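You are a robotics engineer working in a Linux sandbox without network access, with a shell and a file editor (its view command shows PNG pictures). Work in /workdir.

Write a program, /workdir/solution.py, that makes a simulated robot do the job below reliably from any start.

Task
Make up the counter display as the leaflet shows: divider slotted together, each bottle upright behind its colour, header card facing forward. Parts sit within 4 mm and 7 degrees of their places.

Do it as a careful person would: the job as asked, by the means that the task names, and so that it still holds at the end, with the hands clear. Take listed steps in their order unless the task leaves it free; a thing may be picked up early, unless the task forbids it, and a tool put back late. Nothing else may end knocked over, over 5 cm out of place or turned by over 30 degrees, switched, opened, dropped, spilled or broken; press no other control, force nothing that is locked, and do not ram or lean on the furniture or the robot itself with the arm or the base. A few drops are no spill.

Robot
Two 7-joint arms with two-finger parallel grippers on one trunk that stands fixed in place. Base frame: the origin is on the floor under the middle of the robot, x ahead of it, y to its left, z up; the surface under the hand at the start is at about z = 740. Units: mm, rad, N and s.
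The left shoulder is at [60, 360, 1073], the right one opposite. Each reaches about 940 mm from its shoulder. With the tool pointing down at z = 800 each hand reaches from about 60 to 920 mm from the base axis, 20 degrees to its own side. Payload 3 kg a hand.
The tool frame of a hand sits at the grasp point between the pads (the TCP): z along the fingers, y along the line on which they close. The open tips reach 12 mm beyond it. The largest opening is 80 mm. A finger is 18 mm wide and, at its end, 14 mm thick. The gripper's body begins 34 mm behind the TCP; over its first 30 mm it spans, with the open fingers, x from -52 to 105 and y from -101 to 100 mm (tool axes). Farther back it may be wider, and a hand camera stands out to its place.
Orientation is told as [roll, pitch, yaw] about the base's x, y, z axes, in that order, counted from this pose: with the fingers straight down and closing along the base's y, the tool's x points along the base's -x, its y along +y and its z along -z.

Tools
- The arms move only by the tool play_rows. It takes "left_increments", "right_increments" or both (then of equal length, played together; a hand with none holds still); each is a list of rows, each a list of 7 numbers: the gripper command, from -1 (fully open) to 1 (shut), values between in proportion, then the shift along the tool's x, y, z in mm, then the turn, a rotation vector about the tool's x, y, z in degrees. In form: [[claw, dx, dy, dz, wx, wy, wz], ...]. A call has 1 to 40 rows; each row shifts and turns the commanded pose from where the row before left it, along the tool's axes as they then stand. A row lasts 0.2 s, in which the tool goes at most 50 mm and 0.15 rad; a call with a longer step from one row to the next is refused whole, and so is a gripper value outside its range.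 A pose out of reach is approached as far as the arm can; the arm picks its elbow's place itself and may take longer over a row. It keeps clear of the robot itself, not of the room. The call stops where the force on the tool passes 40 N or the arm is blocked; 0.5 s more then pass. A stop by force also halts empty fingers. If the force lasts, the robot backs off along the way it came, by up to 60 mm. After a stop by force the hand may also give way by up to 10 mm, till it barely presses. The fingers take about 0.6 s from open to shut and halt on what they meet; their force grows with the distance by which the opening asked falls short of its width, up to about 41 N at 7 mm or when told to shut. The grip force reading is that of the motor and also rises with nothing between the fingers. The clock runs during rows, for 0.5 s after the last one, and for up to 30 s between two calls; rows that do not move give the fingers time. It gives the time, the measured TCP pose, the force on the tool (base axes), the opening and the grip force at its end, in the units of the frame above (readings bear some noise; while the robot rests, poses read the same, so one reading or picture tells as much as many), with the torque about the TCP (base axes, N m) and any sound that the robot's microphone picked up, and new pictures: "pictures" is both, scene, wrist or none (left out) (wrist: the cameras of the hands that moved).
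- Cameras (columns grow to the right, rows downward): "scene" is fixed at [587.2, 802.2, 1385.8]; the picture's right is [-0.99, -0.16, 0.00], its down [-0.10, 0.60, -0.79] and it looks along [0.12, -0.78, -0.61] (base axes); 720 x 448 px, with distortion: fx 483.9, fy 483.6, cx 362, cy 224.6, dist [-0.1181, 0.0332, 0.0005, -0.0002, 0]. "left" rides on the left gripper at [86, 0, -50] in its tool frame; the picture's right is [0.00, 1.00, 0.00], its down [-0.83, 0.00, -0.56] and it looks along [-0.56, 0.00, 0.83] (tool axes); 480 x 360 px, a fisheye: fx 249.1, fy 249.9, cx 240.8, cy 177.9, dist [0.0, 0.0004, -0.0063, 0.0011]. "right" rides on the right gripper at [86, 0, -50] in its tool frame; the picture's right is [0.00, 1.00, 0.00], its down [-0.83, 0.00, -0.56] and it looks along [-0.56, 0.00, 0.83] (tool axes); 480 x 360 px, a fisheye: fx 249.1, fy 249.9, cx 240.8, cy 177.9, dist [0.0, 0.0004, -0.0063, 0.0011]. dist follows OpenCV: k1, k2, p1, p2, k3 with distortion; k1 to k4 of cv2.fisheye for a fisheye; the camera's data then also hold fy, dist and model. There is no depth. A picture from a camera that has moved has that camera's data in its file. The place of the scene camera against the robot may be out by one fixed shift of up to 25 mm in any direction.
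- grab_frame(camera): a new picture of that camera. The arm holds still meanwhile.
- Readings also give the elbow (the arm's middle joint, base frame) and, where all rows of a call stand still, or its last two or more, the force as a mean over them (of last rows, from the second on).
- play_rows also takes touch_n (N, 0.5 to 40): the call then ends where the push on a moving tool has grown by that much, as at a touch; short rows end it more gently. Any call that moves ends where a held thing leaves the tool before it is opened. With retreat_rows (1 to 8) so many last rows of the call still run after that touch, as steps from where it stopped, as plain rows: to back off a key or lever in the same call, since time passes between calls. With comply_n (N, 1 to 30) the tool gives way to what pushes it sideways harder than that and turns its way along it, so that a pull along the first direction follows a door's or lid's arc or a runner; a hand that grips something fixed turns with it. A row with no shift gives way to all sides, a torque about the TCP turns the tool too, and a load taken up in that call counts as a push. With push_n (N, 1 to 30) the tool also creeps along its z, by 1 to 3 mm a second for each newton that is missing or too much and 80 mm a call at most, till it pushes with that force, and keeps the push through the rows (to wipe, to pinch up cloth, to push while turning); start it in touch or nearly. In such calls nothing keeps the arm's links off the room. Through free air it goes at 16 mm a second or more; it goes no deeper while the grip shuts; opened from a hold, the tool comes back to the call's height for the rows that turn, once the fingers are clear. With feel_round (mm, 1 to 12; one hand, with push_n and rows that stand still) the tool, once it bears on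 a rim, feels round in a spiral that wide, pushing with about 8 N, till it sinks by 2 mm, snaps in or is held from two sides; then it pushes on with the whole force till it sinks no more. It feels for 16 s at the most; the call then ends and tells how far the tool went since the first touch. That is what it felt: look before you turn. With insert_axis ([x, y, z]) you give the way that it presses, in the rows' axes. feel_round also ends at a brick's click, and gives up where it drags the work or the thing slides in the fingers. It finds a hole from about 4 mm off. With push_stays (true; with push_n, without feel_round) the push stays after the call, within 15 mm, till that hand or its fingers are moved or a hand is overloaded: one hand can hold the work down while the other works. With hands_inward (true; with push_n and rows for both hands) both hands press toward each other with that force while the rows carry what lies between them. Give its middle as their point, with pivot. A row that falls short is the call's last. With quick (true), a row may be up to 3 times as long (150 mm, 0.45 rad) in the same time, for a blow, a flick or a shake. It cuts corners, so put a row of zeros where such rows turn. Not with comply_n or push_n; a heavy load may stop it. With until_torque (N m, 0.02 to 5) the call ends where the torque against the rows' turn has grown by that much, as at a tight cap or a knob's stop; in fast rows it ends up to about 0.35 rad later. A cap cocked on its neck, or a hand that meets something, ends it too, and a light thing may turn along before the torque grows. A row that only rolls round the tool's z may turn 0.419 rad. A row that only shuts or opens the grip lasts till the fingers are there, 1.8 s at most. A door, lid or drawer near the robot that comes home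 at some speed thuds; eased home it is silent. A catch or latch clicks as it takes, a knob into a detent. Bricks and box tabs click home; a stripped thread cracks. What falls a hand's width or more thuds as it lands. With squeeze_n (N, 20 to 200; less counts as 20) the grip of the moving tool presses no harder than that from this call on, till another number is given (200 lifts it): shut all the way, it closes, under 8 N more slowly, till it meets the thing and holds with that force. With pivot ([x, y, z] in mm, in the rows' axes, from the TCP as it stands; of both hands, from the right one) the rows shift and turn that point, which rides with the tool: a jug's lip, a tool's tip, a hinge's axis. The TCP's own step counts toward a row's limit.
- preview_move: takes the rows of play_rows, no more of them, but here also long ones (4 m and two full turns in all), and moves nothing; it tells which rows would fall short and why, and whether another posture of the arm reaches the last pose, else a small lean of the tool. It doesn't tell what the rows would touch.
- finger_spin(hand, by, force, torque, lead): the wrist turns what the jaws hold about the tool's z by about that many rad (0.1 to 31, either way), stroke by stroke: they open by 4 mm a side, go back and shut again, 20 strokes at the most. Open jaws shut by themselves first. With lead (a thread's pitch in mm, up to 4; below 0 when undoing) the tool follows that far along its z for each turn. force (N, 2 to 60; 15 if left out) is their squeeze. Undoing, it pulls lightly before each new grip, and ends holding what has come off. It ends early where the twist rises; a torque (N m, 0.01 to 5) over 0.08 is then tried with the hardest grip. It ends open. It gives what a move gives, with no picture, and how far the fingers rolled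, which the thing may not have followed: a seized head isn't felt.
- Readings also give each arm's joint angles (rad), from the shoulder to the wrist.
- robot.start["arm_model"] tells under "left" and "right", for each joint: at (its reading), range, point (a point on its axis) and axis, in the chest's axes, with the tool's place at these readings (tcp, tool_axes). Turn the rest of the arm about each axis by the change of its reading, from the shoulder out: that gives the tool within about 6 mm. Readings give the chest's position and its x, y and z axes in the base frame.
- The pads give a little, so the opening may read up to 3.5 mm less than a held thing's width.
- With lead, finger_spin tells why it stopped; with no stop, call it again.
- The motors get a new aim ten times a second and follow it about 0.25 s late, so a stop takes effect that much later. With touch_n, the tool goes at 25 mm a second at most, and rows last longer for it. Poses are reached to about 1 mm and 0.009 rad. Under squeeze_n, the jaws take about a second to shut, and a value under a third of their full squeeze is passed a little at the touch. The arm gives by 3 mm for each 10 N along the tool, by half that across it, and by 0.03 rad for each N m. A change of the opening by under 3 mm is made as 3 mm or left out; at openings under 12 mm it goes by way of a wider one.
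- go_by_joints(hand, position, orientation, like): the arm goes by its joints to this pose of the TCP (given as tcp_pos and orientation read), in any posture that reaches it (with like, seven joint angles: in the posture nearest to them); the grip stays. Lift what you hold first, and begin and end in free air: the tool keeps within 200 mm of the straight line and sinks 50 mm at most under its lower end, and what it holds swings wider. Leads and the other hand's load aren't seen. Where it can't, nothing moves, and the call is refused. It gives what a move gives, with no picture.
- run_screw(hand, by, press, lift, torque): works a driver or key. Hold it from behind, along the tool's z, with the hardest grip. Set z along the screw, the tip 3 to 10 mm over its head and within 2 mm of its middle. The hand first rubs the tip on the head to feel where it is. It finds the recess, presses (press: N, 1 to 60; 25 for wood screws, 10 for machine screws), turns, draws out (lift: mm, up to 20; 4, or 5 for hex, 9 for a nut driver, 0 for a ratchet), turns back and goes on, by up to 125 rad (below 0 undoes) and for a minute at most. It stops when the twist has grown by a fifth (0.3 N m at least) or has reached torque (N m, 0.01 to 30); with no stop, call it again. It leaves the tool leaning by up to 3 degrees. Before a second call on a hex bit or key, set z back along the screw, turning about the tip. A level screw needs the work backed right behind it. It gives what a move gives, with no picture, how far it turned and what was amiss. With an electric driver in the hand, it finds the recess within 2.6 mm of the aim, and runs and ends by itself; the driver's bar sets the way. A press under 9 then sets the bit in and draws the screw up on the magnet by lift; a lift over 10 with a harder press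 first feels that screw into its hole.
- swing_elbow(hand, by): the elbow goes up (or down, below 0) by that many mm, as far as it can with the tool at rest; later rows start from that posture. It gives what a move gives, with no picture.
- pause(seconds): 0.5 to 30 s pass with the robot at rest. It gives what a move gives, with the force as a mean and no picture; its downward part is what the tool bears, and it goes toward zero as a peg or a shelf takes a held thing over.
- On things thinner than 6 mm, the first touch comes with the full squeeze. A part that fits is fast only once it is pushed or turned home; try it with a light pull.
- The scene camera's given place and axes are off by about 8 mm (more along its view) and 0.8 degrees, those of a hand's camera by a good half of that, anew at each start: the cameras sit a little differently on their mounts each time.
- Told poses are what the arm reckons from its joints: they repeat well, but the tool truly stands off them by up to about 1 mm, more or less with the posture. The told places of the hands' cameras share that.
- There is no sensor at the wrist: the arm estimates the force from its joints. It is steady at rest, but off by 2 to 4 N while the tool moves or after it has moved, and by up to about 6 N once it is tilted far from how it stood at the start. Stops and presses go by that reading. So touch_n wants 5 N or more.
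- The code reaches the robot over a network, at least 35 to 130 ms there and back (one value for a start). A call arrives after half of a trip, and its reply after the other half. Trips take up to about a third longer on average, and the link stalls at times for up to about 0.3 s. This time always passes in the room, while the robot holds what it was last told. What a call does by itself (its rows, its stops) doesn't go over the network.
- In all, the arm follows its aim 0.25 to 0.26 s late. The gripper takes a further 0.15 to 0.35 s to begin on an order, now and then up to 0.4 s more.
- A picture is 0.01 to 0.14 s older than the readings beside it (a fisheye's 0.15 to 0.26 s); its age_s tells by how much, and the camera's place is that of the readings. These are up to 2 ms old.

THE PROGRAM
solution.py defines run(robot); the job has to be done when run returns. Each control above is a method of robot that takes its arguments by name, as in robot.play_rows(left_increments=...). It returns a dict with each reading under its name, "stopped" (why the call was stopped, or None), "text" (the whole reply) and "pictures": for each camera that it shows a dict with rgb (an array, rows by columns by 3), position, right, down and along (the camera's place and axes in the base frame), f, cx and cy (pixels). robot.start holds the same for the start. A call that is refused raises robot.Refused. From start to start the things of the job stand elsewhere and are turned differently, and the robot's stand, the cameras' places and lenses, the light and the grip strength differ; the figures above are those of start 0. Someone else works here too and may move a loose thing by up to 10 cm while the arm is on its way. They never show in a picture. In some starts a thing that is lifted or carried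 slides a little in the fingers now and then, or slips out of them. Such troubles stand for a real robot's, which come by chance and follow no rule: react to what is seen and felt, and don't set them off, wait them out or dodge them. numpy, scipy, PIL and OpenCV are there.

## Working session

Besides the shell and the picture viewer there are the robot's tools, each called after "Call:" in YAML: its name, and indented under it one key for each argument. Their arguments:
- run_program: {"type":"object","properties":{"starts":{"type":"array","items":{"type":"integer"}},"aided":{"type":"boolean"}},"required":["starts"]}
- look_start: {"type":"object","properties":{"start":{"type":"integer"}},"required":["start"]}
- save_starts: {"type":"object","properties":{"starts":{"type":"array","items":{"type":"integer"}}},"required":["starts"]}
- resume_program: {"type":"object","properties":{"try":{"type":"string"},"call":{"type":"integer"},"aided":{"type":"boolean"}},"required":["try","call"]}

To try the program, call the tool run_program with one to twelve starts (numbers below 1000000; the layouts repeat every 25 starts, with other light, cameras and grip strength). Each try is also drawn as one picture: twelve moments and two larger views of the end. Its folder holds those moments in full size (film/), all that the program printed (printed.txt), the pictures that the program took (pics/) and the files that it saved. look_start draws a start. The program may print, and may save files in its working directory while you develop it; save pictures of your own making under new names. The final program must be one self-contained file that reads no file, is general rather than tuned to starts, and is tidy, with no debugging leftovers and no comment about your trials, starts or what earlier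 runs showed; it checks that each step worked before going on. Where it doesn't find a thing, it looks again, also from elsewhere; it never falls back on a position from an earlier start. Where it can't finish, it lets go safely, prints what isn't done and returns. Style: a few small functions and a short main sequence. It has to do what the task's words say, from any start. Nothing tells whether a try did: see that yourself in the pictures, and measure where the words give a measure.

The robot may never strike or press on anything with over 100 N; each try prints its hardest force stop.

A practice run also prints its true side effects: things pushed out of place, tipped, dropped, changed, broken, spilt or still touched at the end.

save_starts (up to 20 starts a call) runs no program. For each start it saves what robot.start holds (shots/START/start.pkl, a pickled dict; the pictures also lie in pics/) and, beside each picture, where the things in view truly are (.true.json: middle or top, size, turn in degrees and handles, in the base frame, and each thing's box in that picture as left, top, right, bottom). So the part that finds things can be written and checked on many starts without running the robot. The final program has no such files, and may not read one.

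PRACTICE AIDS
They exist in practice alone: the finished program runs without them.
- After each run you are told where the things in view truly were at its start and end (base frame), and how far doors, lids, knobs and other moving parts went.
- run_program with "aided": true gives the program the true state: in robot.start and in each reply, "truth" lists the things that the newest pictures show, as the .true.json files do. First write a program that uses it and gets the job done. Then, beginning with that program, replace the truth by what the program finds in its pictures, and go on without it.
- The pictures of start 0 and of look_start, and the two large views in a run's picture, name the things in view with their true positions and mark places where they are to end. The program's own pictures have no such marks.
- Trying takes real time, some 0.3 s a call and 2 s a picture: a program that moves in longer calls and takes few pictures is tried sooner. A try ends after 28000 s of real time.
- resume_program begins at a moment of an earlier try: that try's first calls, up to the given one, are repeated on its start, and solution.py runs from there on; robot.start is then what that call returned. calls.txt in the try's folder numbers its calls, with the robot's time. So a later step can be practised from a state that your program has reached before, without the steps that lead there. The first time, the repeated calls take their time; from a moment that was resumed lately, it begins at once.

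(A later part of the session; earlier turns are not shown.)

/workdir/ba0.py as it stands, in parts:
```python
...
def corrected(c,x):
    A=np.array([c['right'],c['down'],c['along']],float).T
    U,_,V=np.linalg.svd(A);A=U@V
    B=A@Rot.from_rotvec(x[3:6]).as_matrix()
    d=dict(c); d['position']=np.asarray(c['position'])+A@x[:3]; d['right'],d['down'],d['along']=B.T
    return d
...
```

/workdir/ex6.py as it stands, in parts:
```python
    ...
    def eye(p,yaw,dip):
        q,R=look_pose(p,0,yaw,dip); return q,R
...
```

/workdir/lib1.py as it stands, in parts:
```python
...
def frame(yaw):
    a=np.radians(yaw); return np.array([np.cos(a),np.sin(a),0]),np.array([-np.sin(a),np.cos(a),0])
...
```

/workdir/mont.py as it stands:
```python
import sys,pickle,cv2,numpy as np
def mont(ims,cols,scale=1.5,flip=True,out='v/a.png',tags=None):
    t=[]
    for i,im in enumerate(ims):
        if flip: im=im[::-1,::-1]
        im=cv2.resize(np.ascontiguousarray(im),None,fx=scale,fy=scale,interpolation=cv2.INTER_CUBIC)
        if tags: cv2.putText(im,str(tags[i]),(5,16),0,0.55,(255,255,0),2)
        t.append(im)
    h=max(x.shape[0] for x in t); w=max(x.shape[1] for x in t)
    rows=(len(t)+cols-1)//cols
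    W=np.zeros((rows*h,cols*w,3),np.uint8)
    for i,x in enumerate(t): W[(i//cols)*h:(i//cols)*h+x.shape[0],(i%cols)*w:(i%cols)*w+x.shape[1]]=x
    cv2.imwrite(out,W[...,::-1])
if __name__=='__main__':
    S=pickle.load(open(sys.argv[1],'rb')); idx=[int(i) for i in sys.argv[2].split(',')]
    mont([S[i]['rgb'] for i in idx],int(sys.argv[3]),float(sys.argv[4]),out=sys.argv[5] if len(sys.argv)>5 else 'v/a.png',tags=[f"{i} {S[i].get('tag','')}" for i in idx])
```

View /workdir/v/a.png

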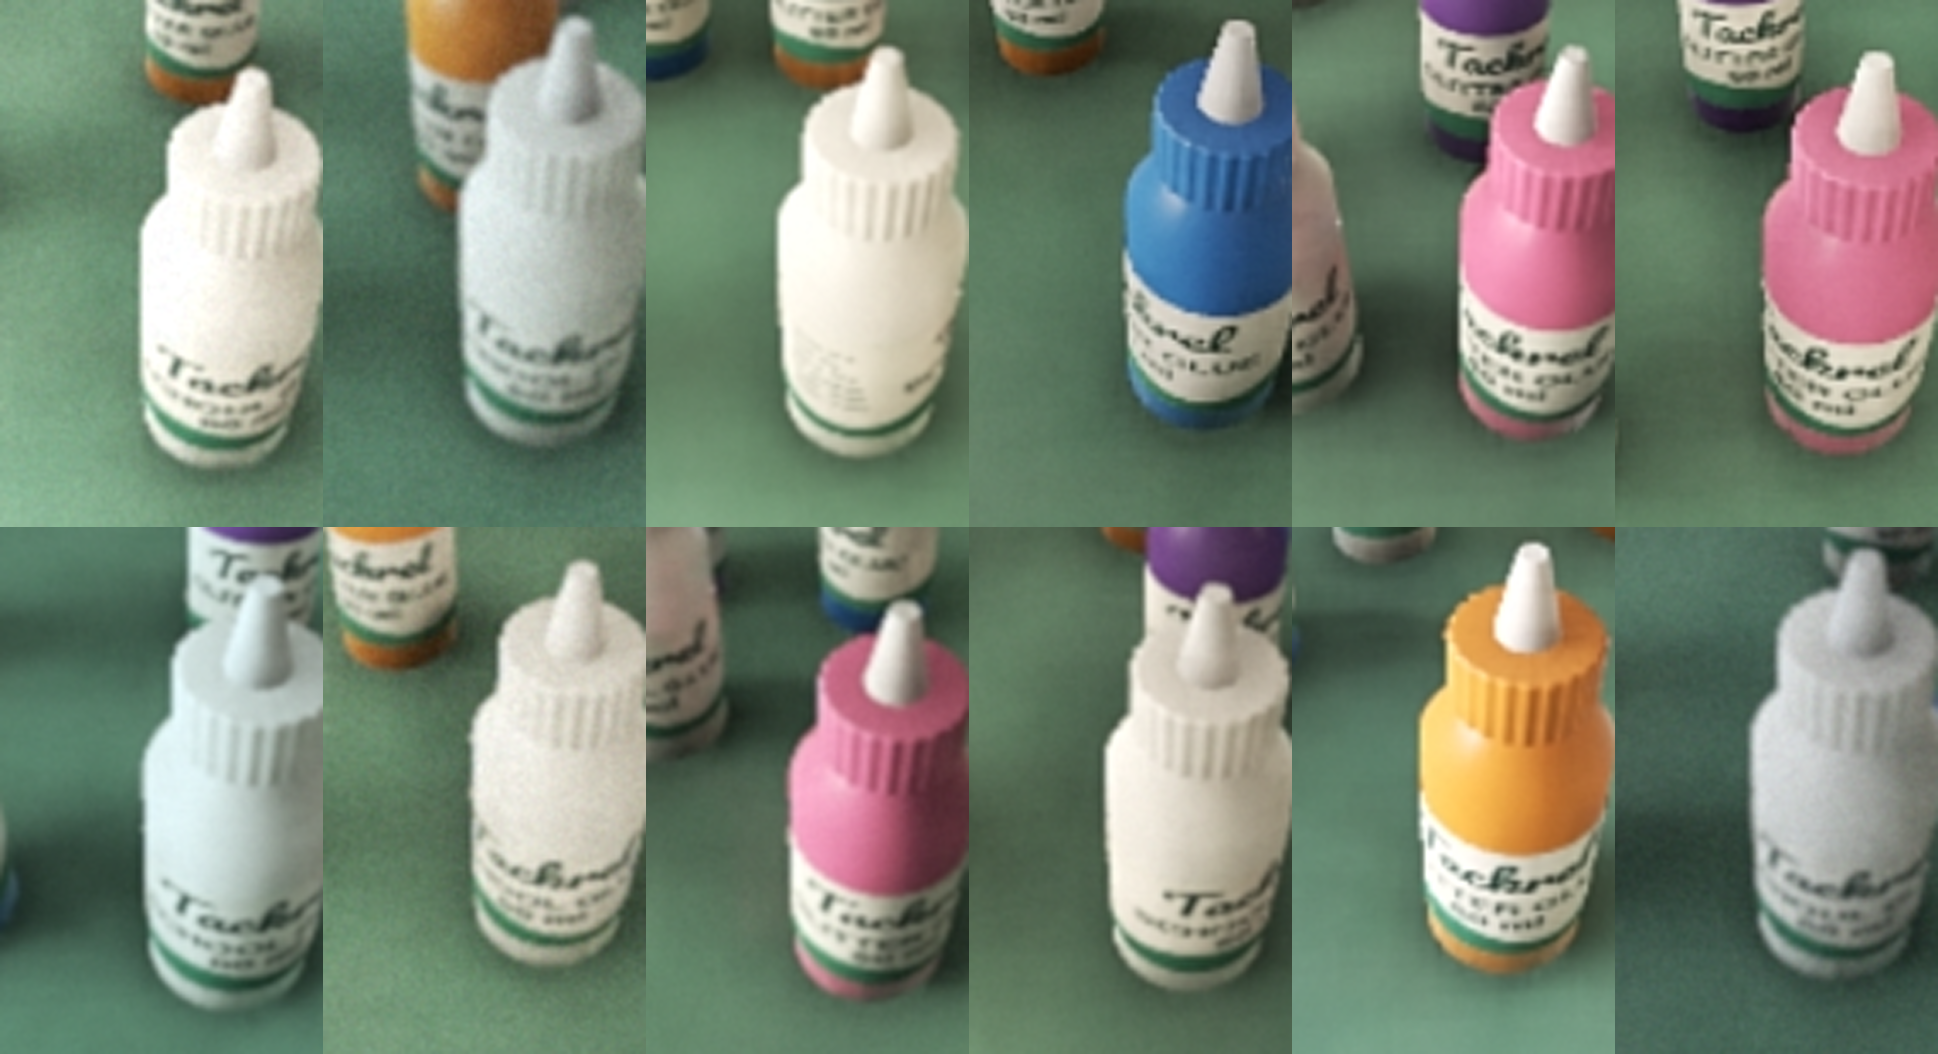

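```bash
mkdir -p /workdir/src; cd /workdir; cat > src/p1_geom.py <<'E'
"""Makes up the counter display: divider, bottles behind their colours, header card.

Lengths are in mm and angles in degrees. Poses are 4 x 4 matrices. A hand's frame sits at its TCP
with z up along the wrist, y along the closing line and the camera on its -x side. A thing's frame
sits at the middle of its underside, with x along its length and its front toward -y.
"""
import itertools

import cv2
import numpy as np
from scipy.ndimage import uniform_filter1d
from scipy.optimize import least_squares
from scipy.spatial.transform import Rotation

TABLE = 740.0
X, Y, Z, ROLL, PITCH, YAW = range(6)
ON_TABLE = (X, Y, YAW)


# ---------------------------------------------------------------- geometry

def pose(x=0.0, y=0.0, z=0.0, roll=0.0, pitch=0.0, yaw=0.0):
    matrix = np.eye(4)
    matrix[:3, :3] = Rotation.from_euler('xyz', [roll, pitch, yaw], degrees=True).as_matrix()
    matrix[:3, 3] = x, y, z
    return matrix


def numbers(matrix):
    """The arguments of pose() that give this matrix."""
    return np.r_[matrix[:3, 3], Rotation.from_matrix(matrix[:3, :3]).as_euler('xyz', degrees=True)]


def inverse(matrix):
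    return np.linalg.inv(matrix)


def apply(matrix, points):
    return np.asarray(points, float) @ matrix[:3, :3].T + matrix[:3, 3]


def wrap(angle):
    return (angle + 180) % 360 - 180


def grid(*axes):
    return np.stack(np.meshgrid(*axes, indexing='ij'), -1).reshape(-1, len(axes)).astype(float)


def ring(radius, height, count=12):
    angles = np.arange(count) * 2 * np.pi / count
    return np.c_[radius * np.cos(angles), radius * np.sin(angles), np.full(count, height)]


class Blocks:
    """A rigid shape made of blocks, each given as (x0, x1, y0, y1, z0, z1)."""

    def __init__(self, *blocks):
        limits = np.array(blocks, float).reshape(-1, 3, 2)
        self.low, self.high = limits.min(2), limits.max(2)
        self.points, self.tangents = self._edges()

    def _edges(self, spacing=2.5):
        points, tangents = [], []
        for low, high, axis in ((*block, axis) for block in zip(self.low, self.high) for axis in range(3)):
            count = int((high[axis] - low[axis]) / spacing)
            along = low[axis] + (np.arange(count) + 0.5) * (high[axis] - low[axis]) / max(count, 1)
            across = [k for k in range(3) if k != axis]
            nudges = np.insert(grid([-0.1, 0.1], [-0.1, 0.1]), axis, 0, 1)
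            for corner in grid(*zip(low[across], high[across])):
                line = np.insert(np.tile(corner, (count, 1)), axis, along, 1)
                is_crease = sum(self.distance(line + nudge) == 0 for nudge in nudges) % 2 == 1
                points.append(line[is_crease])
                tangents.append(np.tile(np.eye(3)[axis], (is_crease.sum(), 1)))
        return np.concatenate(points), np.concatenate(tangents)

    def distance(self, points):
        outside = np.maximum(self.low - points[..., None, :], points[..., None, :] - self.high)
        return np.linalg.norm(np.maximum(outside, 0), axis=-1).min(-1)

    def hides(self, eye, points, margin=-0.1):
        rays = (points - eye)[:, None, :] + 1e-9
        first, second = (self.low - margin - eye) / rays, (self.high + margin - eye) / rays
        enter, leave = np.minimum(first, second).max(2), np.maximum(first, second).min(2)
        return ((enter < leave) & (enter < 1) & (leave > 0)).any(1)

    def outline(self, eye):
        seen = ~self.hides(eye, self.points)
        return self.points[seen], self.tangents[seen]


class Lathe:
    """A round shape given by its profile of (radius, height) and the circles that show on it."""

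    def __init__(self, profile, circles):
        self.profile = np.array(profile, float)
        self.circles = circles

    def hides(self, eye, points, margin=-0.3):
        heights = np.arange(0.5, self.profile[-1, 1], 1.5)
        radii = np.interp(heights, self.profile[:, 1], self.profile[:, 0]) + margin
        rays = points - eye
        share = (heights - eye[2]) / (rays[:, 2:] + 1e-9)
        off_axis = np.hypot(eye[0] + share * rays[:, :1], eye[1] + share * rays[:, 1:2])
        return ((off_axis < radii) & (share > 0) & (share < 1)).any(1)

    def outline(self, eye):
        points, tangents = [], []
        bearing, distance = np.arctan2(eye[1], eye[0]), np.hypot(eye[0], eye[1])
        for (r0, z0), (r1, z1) in zip(self.profile, self.profile[1:]):
            share = np.arange(1, z1 - z0 - 0.5, 1.5)[:, None] / max(z1 - z0, 1)
            cosine = (r0 + (r1 - r0) / max(z1 - z0, 1) * (eye[2] - z0)) / distance
            for side in (-1, 1) if abs(cosine) < 1 else ():
                angle = bearing + side * np.arccos(cosine)
                foot, top = (np.array([r * np.cos(angle), r * np.sin(angle), z]) for r, z in ((r0, z0), (r1, z1)))
                points.append(foot + share * (top - foot))
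                tangents.append(np.tile((top - foot) / np.linalg.norm(top - foot), (len(share), 1)))
        for radius, height in self.circles:
            circle = ring(radius, height, int(4 * radius))
            points.append(circle)
            tangents.append(np.cross([0, 0, 1 / radius], circle))
        points, tangents = np.concatenate(points), np.concatenate(tangents)
        seen = ~self.hides(eye, points)
        return points[seen], tangents[seen]


E
cat > src/p2_shapes.py <<'E'
# ---------------------------------------------------------------- the things and the hand

BOX = Blocks((-92.5, 92.5, -50.5, 50.5, 0, 4), (-92.5, 92.5, -50.5, -47.5, 0, 50), (-92.5, 92.5, 40.5, 43.5, 0, 50),
             (-92.5, -89.5, -50.5, 50.5, 0, 50), (89.5, 92.5, -50.5, 50.5, 0, 50), (-89.5, 89.5, 47.5, 50.5, 0, 62))
BOTTLE = Lathe([(18, 0), (20, 2), (20, 68), (18.5, 74), (13.5, 80), (13.5, 96), (5.5, 96.1), (2.5, 114)],
               [(18, 0), (20, 10), (20, 16), (20, 48), (13.5, 96), (5.5, 96)])


def hand_shape(gap):
    """Body, fittings and fingers of a hand at this opening."""
    half = gap / 2
    fingers = [(-width, width, side * half, side * (half + thick), low, high) for side in (-1, 1)
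               for width, thick, low, high in ((9, 15, -12, 10), (11, 27, 10, 34))]
    return Blocks((-20, 20, -101, 101, 34, 50), (-32, 32, -101, 101, 44, 105), (30, 52, -22, 22, 44, 92),
                  (-105, -30, -20, 20, 32, 70), (-50, 50, -50, 50, 100, 300), *fingers)


E
cat > src/p3_vision.py <<'E'
# ---------------------------------------------------------------- seeing

class View:
    """A picture of a hand's fisheye camera, with the camera's corrected pose."""

    def __init__(self, picture, mount, blockers):
        self.lens = picture
        self.told = np.eye(4)
        self.told[:3] = np.transpose([picture[key] for key in ('right', 'down', 'along', 'position')])
        self.camera = self.told @ mount
        self.blockers = blockers
        self.rgb = picture['rgb'].astype(np.float32)
        self.smooth = cv2.GaussianBlur(self.rgb, (0, 0), 0.6)

    def project(self, points, camera=None):
        x, y, z = apply(inverse(self.camera if camera is None else camera), points).T
        radius = np.hypot(x, y) + 1e-9
        angle = np.arctan2(radius, z)
        scale = angle * np.polyval([*self.lens['dist'][::-1], 1], np.minimum(angle, 1.3) ** 2) / radius
        return np.c_[self.lens['cx'] + self.lens['f'] * x * scale, self.lens['cy'] + self.lens['fy'] * y * scale]

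    def sees(self, points, blockers=()):
        pixels = self.project(points)
        rows, columns = self.rgb.shape[:2]
        seen = ((pixels > 4) & (pixels < (columns - 5, rows - 5))).all(1)
        seen &= np.linalg.norm(pixels - (columns / 2, rows / 2), axis=1) < 0.53 * columns
        for shape, place in (*self.blockers, *blockers):
            local = inverse(place)
            seen[seen] = ~shape.hides(apply(local, self.camera[:3, 3]), apply(local, points[seen]), 0.7)
        return seen

    def outline(self, shape, place, blockers=()):
        """The points of the shape's edges that this view shows and their directions, in the shape's frame."""
        points, tangents = shape.outline(apply(inverse(place), self.camera[:3, 3]))
        seen = self.sees(apply(place, points), blockers)
        return points[seen], tangents[seen]


def sample(image, pixels):
    pixels = pixels.astype(np.float32)
    return cv2.remap(image, pixels[..., 0], pixels[..., 1], cv2.INTER_LINEAR, borderMode=cv2.BORDER_REPLICATE)


def edge_profiles(view, shape, place, free, blockers, width):
    """Edge strength across each visible edge point, and how far each free number moves that point across."""
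    points, tangents = view.outline(shape, place, blockers)
    if len(points) < 12:
        return None
    pixels = view.project(apply(place, points))
    along = view.project(apply(place, points + tangents)) - pixels
    normals = along[:, ::-1] * (1, -1) / (np.linalg.norm(along, axis=1, keepdims=True) + 1e-9)
    nudges = [view.project(apply(place @ pose(*0.1 * np.eye(6)[k]), points)) for k in free]
    slopes = np.transpose([((nudged - pixels) * normals).sum(1) / 0.1 for nudged in nudges])
    offsets = np.arange(-width - 0.5, width + 0.6, 0.25)
    colours = sample(view.smooth, pixels[:, None] + offsets[:, None] * normals[:, None])
    change = uniform_filter1d(colours[:, 4:] - colours[:, :-4], 3, axis=0)
    contrast = np.linalg.norm(change, axis=2) / (np.linalg.norm(colours[:, 2:-2], axis=2) + 40)
    return contrast / (contrast + 0.1), slopes


def shifted(place, free, amounts):
    change = np.zeros(6)
    change[list(free)] = amounts
    return place @ pose(*change)


def search_edges(view, shape, place, spans, blockers):
    """The pose within the spans (a dict by axis) at which the shape's edges lie best on those of the picture."""
    width = 24
    found = edge_profiles(view, shape, place, spans, blockers, width)
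    if found is None:
        return place
    strength, slopes = (each[::1 + len(found[0]) // 250] for each in found)
    strength = strength - uniform_filter1d(strength, 29, axis=1)
    steps = np.clip(1.0 / (np.percentile(np.abs(slopes), 80, axis=0) + 1e-6), np.array(list(spans.values())) / 14, None)
    trials = grid(*(np.arange(-(span // step), span // step + 1) * step for span, step in zip(spans.values(), steps)))
    columns = np.clip(np.rint((trials @ slopes.T + width) * 4).astype(int), 0, 8 * width)
    return shifted(place, spans, trials[strength[np.arange(len(slopes)), columns].sum(1).argmax()])


def fit(view, shape, place, free, spans=None, blockers=()):
    """Fits the free numbers of the pose to the picture. Gives the pose and the share of edges that match."""
    if spans:
        place = search_edges(view, shape, place, spans, blockers)
    for tolerance in (1.5, 1.0, 0.7, 0.5, 0.5):
        found = edge_profiles(view, shape, place, free, blockers, 3)
        if found is None:
            return place, 0.0
        strength, slopes = found
        offsets = np.arange(-11, 12) / 4
        before, here, after = strength[:, :-2], strength[:, 1:-1], strength[:, 2:]
        appeal = here * (here >= before) * (here > after) * np.exp(-0.5 * (offsets / (2 * tolerance)) ** 2)
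        best = np.arange(len(here)), appeal.argmax(1)
        error = offsets[best[1]] + np.clip((after - before) / (8 * (2 * here - before - after) + 1e-9), -0.2, 0.2)[best]
        weight = appeal[best] / (1 + (error / tolerance) ** 2)
        normal = (slopes.T * weight) @ slopes + 0.02 * np.eye(len(free))
        place = shifted(place, free, np.linalg.solve(normal, (slopes.T * weight) @ error))
    return place, float(np.mean((np.abs(error) < 0.9) & (appeal[best] > 0.15)))


E
cat > dev.py <<'E'
import glob,pickle,time,cv2,numpy as np
np.set_printoptions(suppress=True,linewidth=200,precision=2)
def load(upto='p9'):
    src=''.join(open(f).read() for f in sorted(glob.glob('/workdir/src/p*.py')) if f.split('/')[-1][:2]<=upto)
    open('/workdir/core.py','w').write(src)
load()
from core import *
from mont import mont
def hand_of(c):
    r=c['read'];h=c['cam']; return pose(*r[h+'_tcp_pos'],*np.degrees(r[h+'_orientation'])),r[h+'_finger_gap']
_hs={}
def view_of(c,mount=np.eye(4)):
    H,g=hand_of(c); g=round(g)
    if g not in _hs: _hs[g]=hand_shape(g)
    return View(c,mount,[(_hs[g],H)])
def truth_of(S):
    T={}
    for c in S:
        for t in c.get('truth') or []: T.setdefault(t['name'],{}).setdefault(tuple(t['centre']),t)
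    return {k:list(v.values()) for k,v in T.items()}
def tpose(t): return pose(t['centre'][0],t['centre'][1],t['foot_top_z'][0],yaw=t['yaw'])
def overlay(v,items,scale=3,crop=True,blockers=(),pad=15):
    im=cv2.resize(v.rgb.astype(np.uint8),None,fx=scale,fy=scale,interpolation=cv2.INTER_CUBIC); al=[]
    for k,(sh,pl) in enumerate(items):
        p,_=v.outline(sh,pl,blockers)
        if not len(p): continue
        uv=(v.project(apply(pl,p))+0.5)*scale-0.5; al.append(uv)
        for u in uv: cv2.circle(im,(int(u[0]*16),int(u[1]*16)),16,[(255,0,0),(0,255,255),(255,0,255)][k%3],-1,cv2.LINE_AA,4)
    if crop and al:
        al=np.concatenate(al); a=np.maximum(al.min(0)-pad*scale,0).astype(int); b=(al.max(0)+pad*scale).astype(int); im=im[a[1]:b[1],a[0]:b[0]]
    return im
RUNS10=[100,101,102,103,104,105,106,107,108,109,113,122]
E
cat > /tmp/a.py <<'E'
from dev import *
ims=[]
for s in RUNS10:
    S=pickle.load(open(f'runs/010_start{s}/shots.pkl','rb')); T=truth_of(S); B=tpose(T['counter box'][0])
    out=[]
    for c in S[4:10]:
        v=view_of(c); t0=time.time()
        P,q=fit(v,BOX,B,range(6),{X:9,Y:9,YAW:3}); P,q=fit(v,BOX,P,range(6))
        P2,q2=fit(v,BOX,B@pose(yaw=180),ON_TABLE,{X:9,Y:9,YAW:3}); P2,q2=fit(v,BOX,P2,range(6))
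        out.append(f'{q:.2f}/{q2:.2f}')
        if s in(100,122) and c is not S[9] and c is not S[8] and c is not S[6]: ims.append(overlay(v,[(BOX,P)]))
    print(s,out,numbers(inverse(B)@P),round(time.time()-t0,2))
mont(ims,3,1,out='v/a.png')
E
PYTHONPATH=/workdir python3 /tmp/a.py
```

```text
Traceback (most recent call last):
  File "/tmp/a.py", line 1, in <module>
    from dev import *
  File "/workdir/dev.py", line 1, in <module>
    import glob,pickle,time,cv2,numpy as np
ModuleNotFoundError: No module named 'cv2'
```

View /workdir/v/a.png

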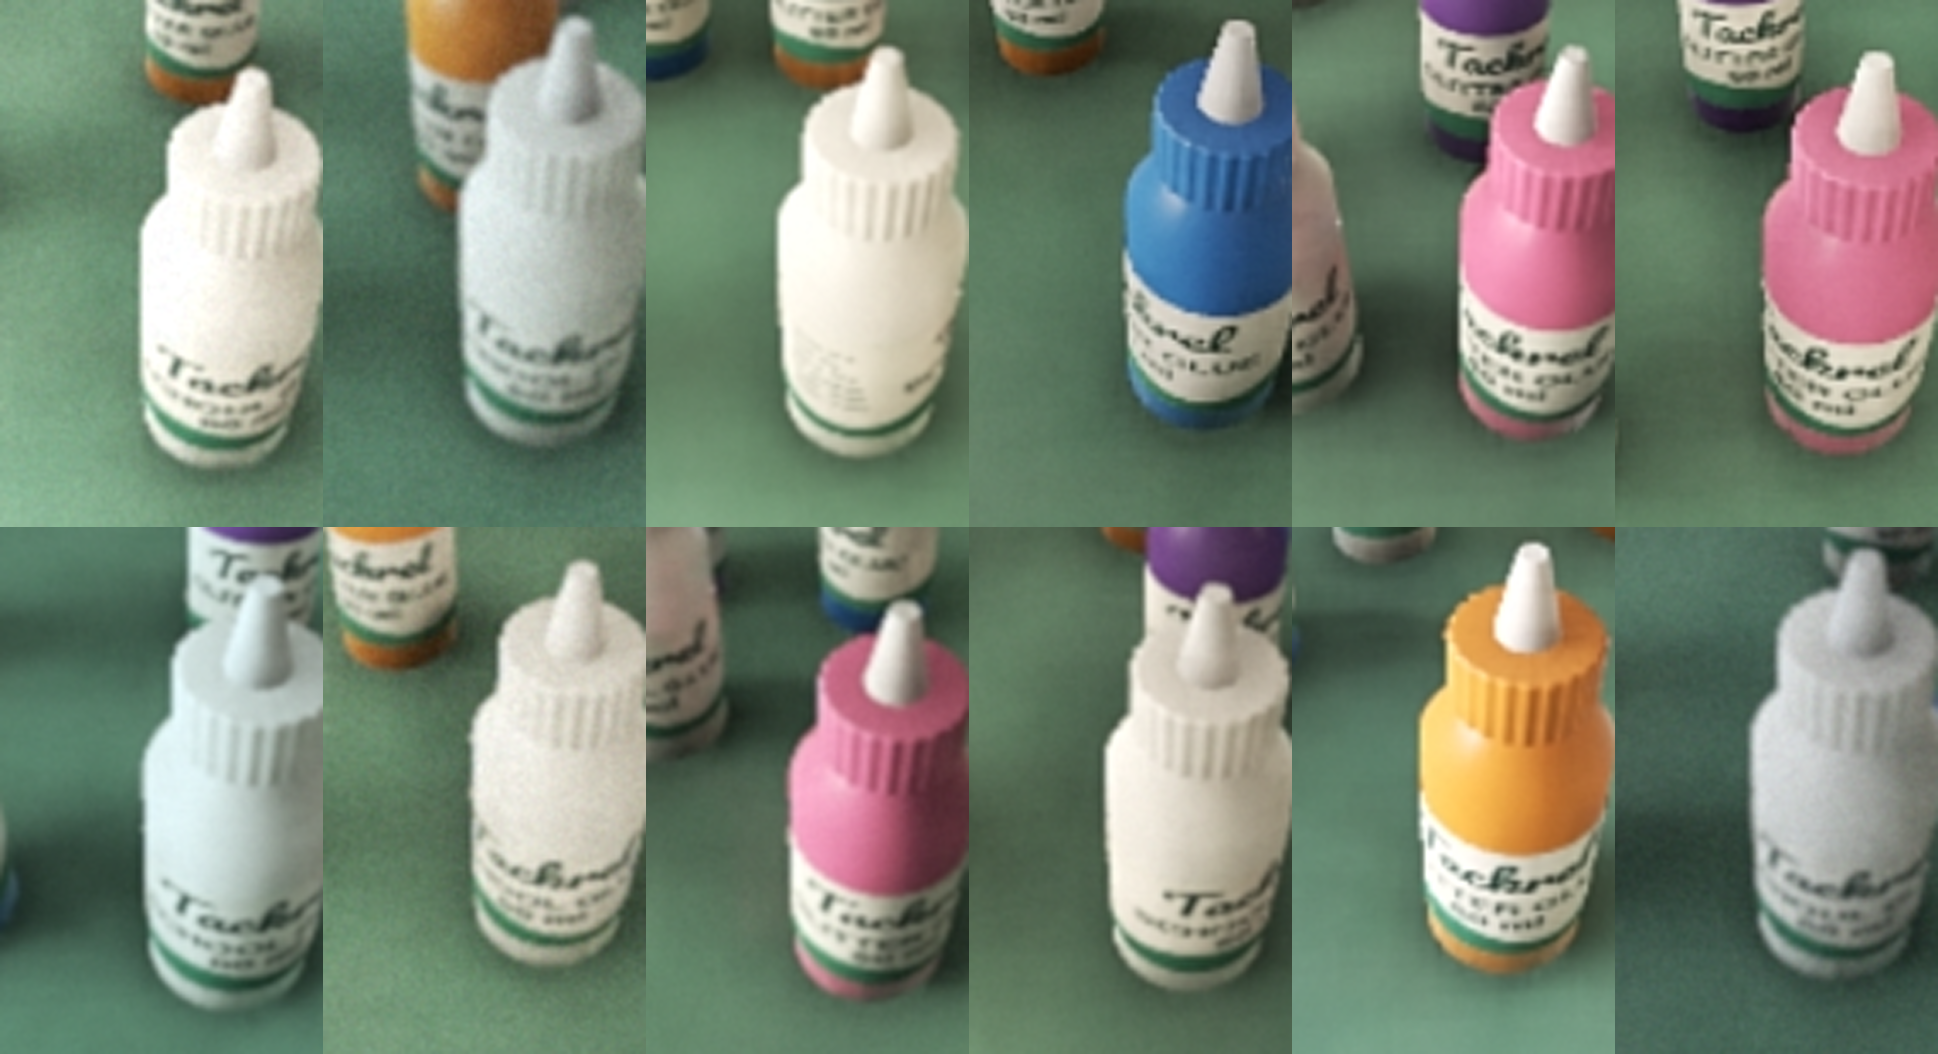

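```bash
cd /workdir; cp /tmp/a.py t_a.py; python3 t_a.py
```

```text
100 ['0.00/0.00', '0.00/0.00', '0.00/0.00', '0.00/0.00', '0.00/0.00', '0.00/0.00'] [ 0.  0.  0.  0.  0. -0.] 0.01
101 ['0.00/0.00', '0.00/0.00', '0.00/0.00', '0.00/0.00', '0.00/0.00', '0.00/0.00'] [0. 0. 0. 0. 0. 0.] 0.01
102 ['0.00/0.00', '0.00/0.00', '0.00/0.00', '0.00/0.00', '0.00/0.00', '0.00/0.00'] [0. 0. 0. 0. 0. 0.] 0.01
103 ['0.00/0.00', '0.00/0.00', '0.00/0.00', '0.00/0.00', '0.00/0.00', '0.00/0.00'] [0. 0. 0. 0. 0. 0.] 0.01
104 ['0.00/0.00', '0.00/0.00', '0.00/0.00', '0.00/0.00', '0.00/0.00', '0.00/0.00'] [-0. -0.  0.  0.  0.  0.] 0.01
105 ['0.00/0.00', '0.00/0.00', '0.00/0.00', '0.00/0.00', '0.00/0.00', '0.00/0.00'] [ 0. -0.  0.  0.  0. -0.] 0.01
106 ['0.00/0.00', '0.00/0.00', '0.00/0.00', '0.00/0.00', '0.00/0.00', '0.00/0.00'] [0. 0. 0. 0. 0. 0.] 0.01
107 ['0.00/0.00', '0.00/0.00', '0.00/0.00', '0.00/0.00', '0.00/0.00', '0.00/0.00'] [-0.  0.  0.  0.  0. -0.] 0.01
108 ['0.00/0.00', '0.00/0.00', '0.00/0.00', '0.00/0.00', '0.00/0.00', '0.00/0.00'] [0. 0. 0. 0. 0. 0.] 0.01
109 ['0.00/0.00', '0.00/0.00', '0.00/0.00', '0.00/0.00', '0.00/0.00', '0.00/0.00'] [ 0.  0.  0.  0.  0. -0.] 0.01
113 ['0.00/0.00', '0.00/0.00', '0.00/0.00', '0.00/0.00', '0.00/0.00', '0.00/0.00'] [ 0.  0.  0.  0.  0. -0.] 0.01
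122 ['0.00/0.00', '0.00/0.00', '0.00/0.00', '0.00/0.00', '0.00/0.00', '0.00/0.00'] [-0. -0.  0.  0.  0.  0.] 0.01
```

```bash
cd /workdir; python3 - <<'E'
s=open('src/p2_shapes.py').read()
a=s.index('def hand_shape')
s=s[:a]+'''HAND = Blocks((-20, 20, -101, 101, 34, 50), (-32, 32, -101, 101, 44, 105), (30, 52, -22, 22, 44, 92),
              (-105, -30, -20, 20, 32, 70), (-50, 50, -50, 50, 100, 300))


def hand_in_view(gap):
    """What a hand's own camera sees of it at this opening: the palm and the fingers."""
    half = gap / 2
    fingers = [(-width, width, side * half, side * (half + thick), low, high) for side in (-1, 1)
               for width, thick, low, high in ((10, 16, -13, 8), (11, 22, 8, 16), (12, 30, 16, 34))]
    return Blocks((-24, 24, -101, 101, 33, 105), *fingers)


'''
open('src/p2_shapes.py','w').write(s)
E
sed -i 's/hand_shape/hand_in_view/' dev.py
cat >> t_a.py <<'E'
S9=pickle.load(open('runs/009_start4/shots.pkl','rb')); print([(i,c['tag'],hand_of(c)[1]) for i,c in enumerate(S9)])
ims=[]
for c in (S[5],S9[2],S9[-1]):
    v=View(c,np.eye(4),[]); H,g=hand_of(c); ims.append(overlay(v,[(hand_in_view(g),H)],1.3,False))
mont(ims,3,1,out='v/b.png')
E
python3 t_a.py
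```

```text
100 ['0.71/0.58', '0.65/0.51', '0.68/0.55', '0.83/0.56', '0.78/0.55', '0.83/0.63'] [ 3.82 -5.62 -0.85 -0.87 -0.56 -0.91] 0.07
101 ['0.68/0.58', '0.55/0.55', '0.63/0.50', '0.73/0.58', '0.74/0.67', '0.69/0.73'] [-3.45 -3.16  3.38 -0.73  0.14 -0.36] 0.07
102 ['0.81/0.63', '0.74/0.57', '0.83/0.48', '0.70/0.44', '0.72/0.46', '0.80/0.64'] [-2.29 -1.16 -1.42  1.47 -0.81 -0.44] 0.08
103 ['0.91/0.53', '0.88/0.52', '0.76/0.64', '0.91/0.52', '0.96/0.49', '0.85/0.67'] [ 6.1   1.15 -1.73 -0.36 -0.33 -0.32] 0.07
104 ['0.67/0.55', '0.65/0.45', '0.50/0.70', '0.65/0.46', '0.76/0.66', '0.82/0.55'] [ 1.86  8.2  -1.39  2.39  0.17  0.07] 0.1
105 ['0.85/0.52', '0.78/0.60', '0.69/0.57', '0.93/0.72', '0.94/0.59', '0.81/0.81'] [ 0.8  -0.87 -0.54  0.81 -3.   -2.14] 0.07
106 ['0.87/0.55', '0.83/0.60', '0.79/0.66', '0.73/0.60', '0.68/0.41', '0.49/0.51'] [ 3.19 -3.89 -0.53 -0.5   1.09  0.63] 0.07
107 ['0.83/0.62', '0.57/0.55', '0.63/0.64', '0.84/0.59', '0.87/0.57', '0.80/0.59'] [ 0.88 -0.67 -3.46  0.01  0.61 -0.73] 0.08
108 ['0.65/0.50', '0.55/0.66', '0.67/0.73', '0.66/0.59', '0.81/0.63', '0.72/0.59'] [-3.91  2.16  2.48 -0.42  0.39 -0.68] 0.07
109 ['0.96/0.63', '0.76/0.56', '0.80/0.61', '0.80/0.64', '0.88/0.63', '0.99/0.44'] [-5.58  1.32 -2.87  0.21  0.29 -0.2 ] 0.08
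113 ['0.78/0.66', '0.71/0.53', '0.74/0.68', '0.72/0.61', '0.79/0.69', '0.83/0.71'] [ 4.6   0.17  2.39 -0.69  0.12 -0.25] 0.08
122 ['0.75/0.55', '0.71/0.73', '0.72/0.68', '0.78/0.50', '0.91/0.64', '0.59/0.60'] [1.5  3.27 1.25 1.01 0.91 0.46] 0.08
[(0, '', 19.5), (1, '', 2.9), (2, '', 2.9), (3, '', 2.9), (4, '', 2.9), (5, '', 2.6), (6, 'hover', 2.6), (7, 'lead', 2.6), (8, 'lead', 2.6), (9, 'in', 2.6), (10, '0 held', 2.6), (11, '0 49.2', 23.7), (12, '0 51.8', 23.7), (13, '0 55.4', 23.7), (14, '0 60.9', 23.7), (15, '0 71.5', 23.7), (16, '0 92.1', 23.7), (17, '1 held', 2.6), (18, '1 96.6', 23.7), (19, '1 99.2', 23.7), (20, '1 102.8', 23.7), (21, '1 108.4', 23.7), (22, '1 119.0', 23.7), (23, '1 139.6', 23.7), (24, '2 held', 2.6), (25, '2 143.5', 23.7), (26, '2 146.1', 23.7), (27, '2 149.7', 23.7), (28, '2 155.2', 23.7), (29, '2 165.8', 23.7), (30, '2 186.4', 23.7), (31, '3 held', 2.6), (32, '3 190.5', 23.7), (33, '3 193.1', 23.7), (34, '3 196.7', 23.7), (35, '3 202.3', 23.7), (36, '3 212.9', 23.7), (37, '3 233.5', 23.7), (38, '4 held', 2.6), (39, '4 237.6', 23.7), (40, '4 240.2', 23.7), (41, '4 243.8', 23.7), (42, '4 249.4', 23.7), (43, '4 259.9', 23.7), (44, '4 280.5', 23.7), (45, '5 held', 2.6), (46, '5 284.6', 23.7), (47, '5 287.2', 23.7), (48, '5 290.8', 23.7), (49, '5 296.4', 23.7), (50, '5 307.0', 23.7), (51, '5 327.6', 23.7), (52, '6 held', 2.6), (53, '6 332.3', 23.7), (54, '6 334.9', 23.7), (55, '6 338.5', 23.7), (56, '6 344.1', 23.7), (57, '6 354.6', 23.7), (58, '6 375.2', 23.7)]
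```

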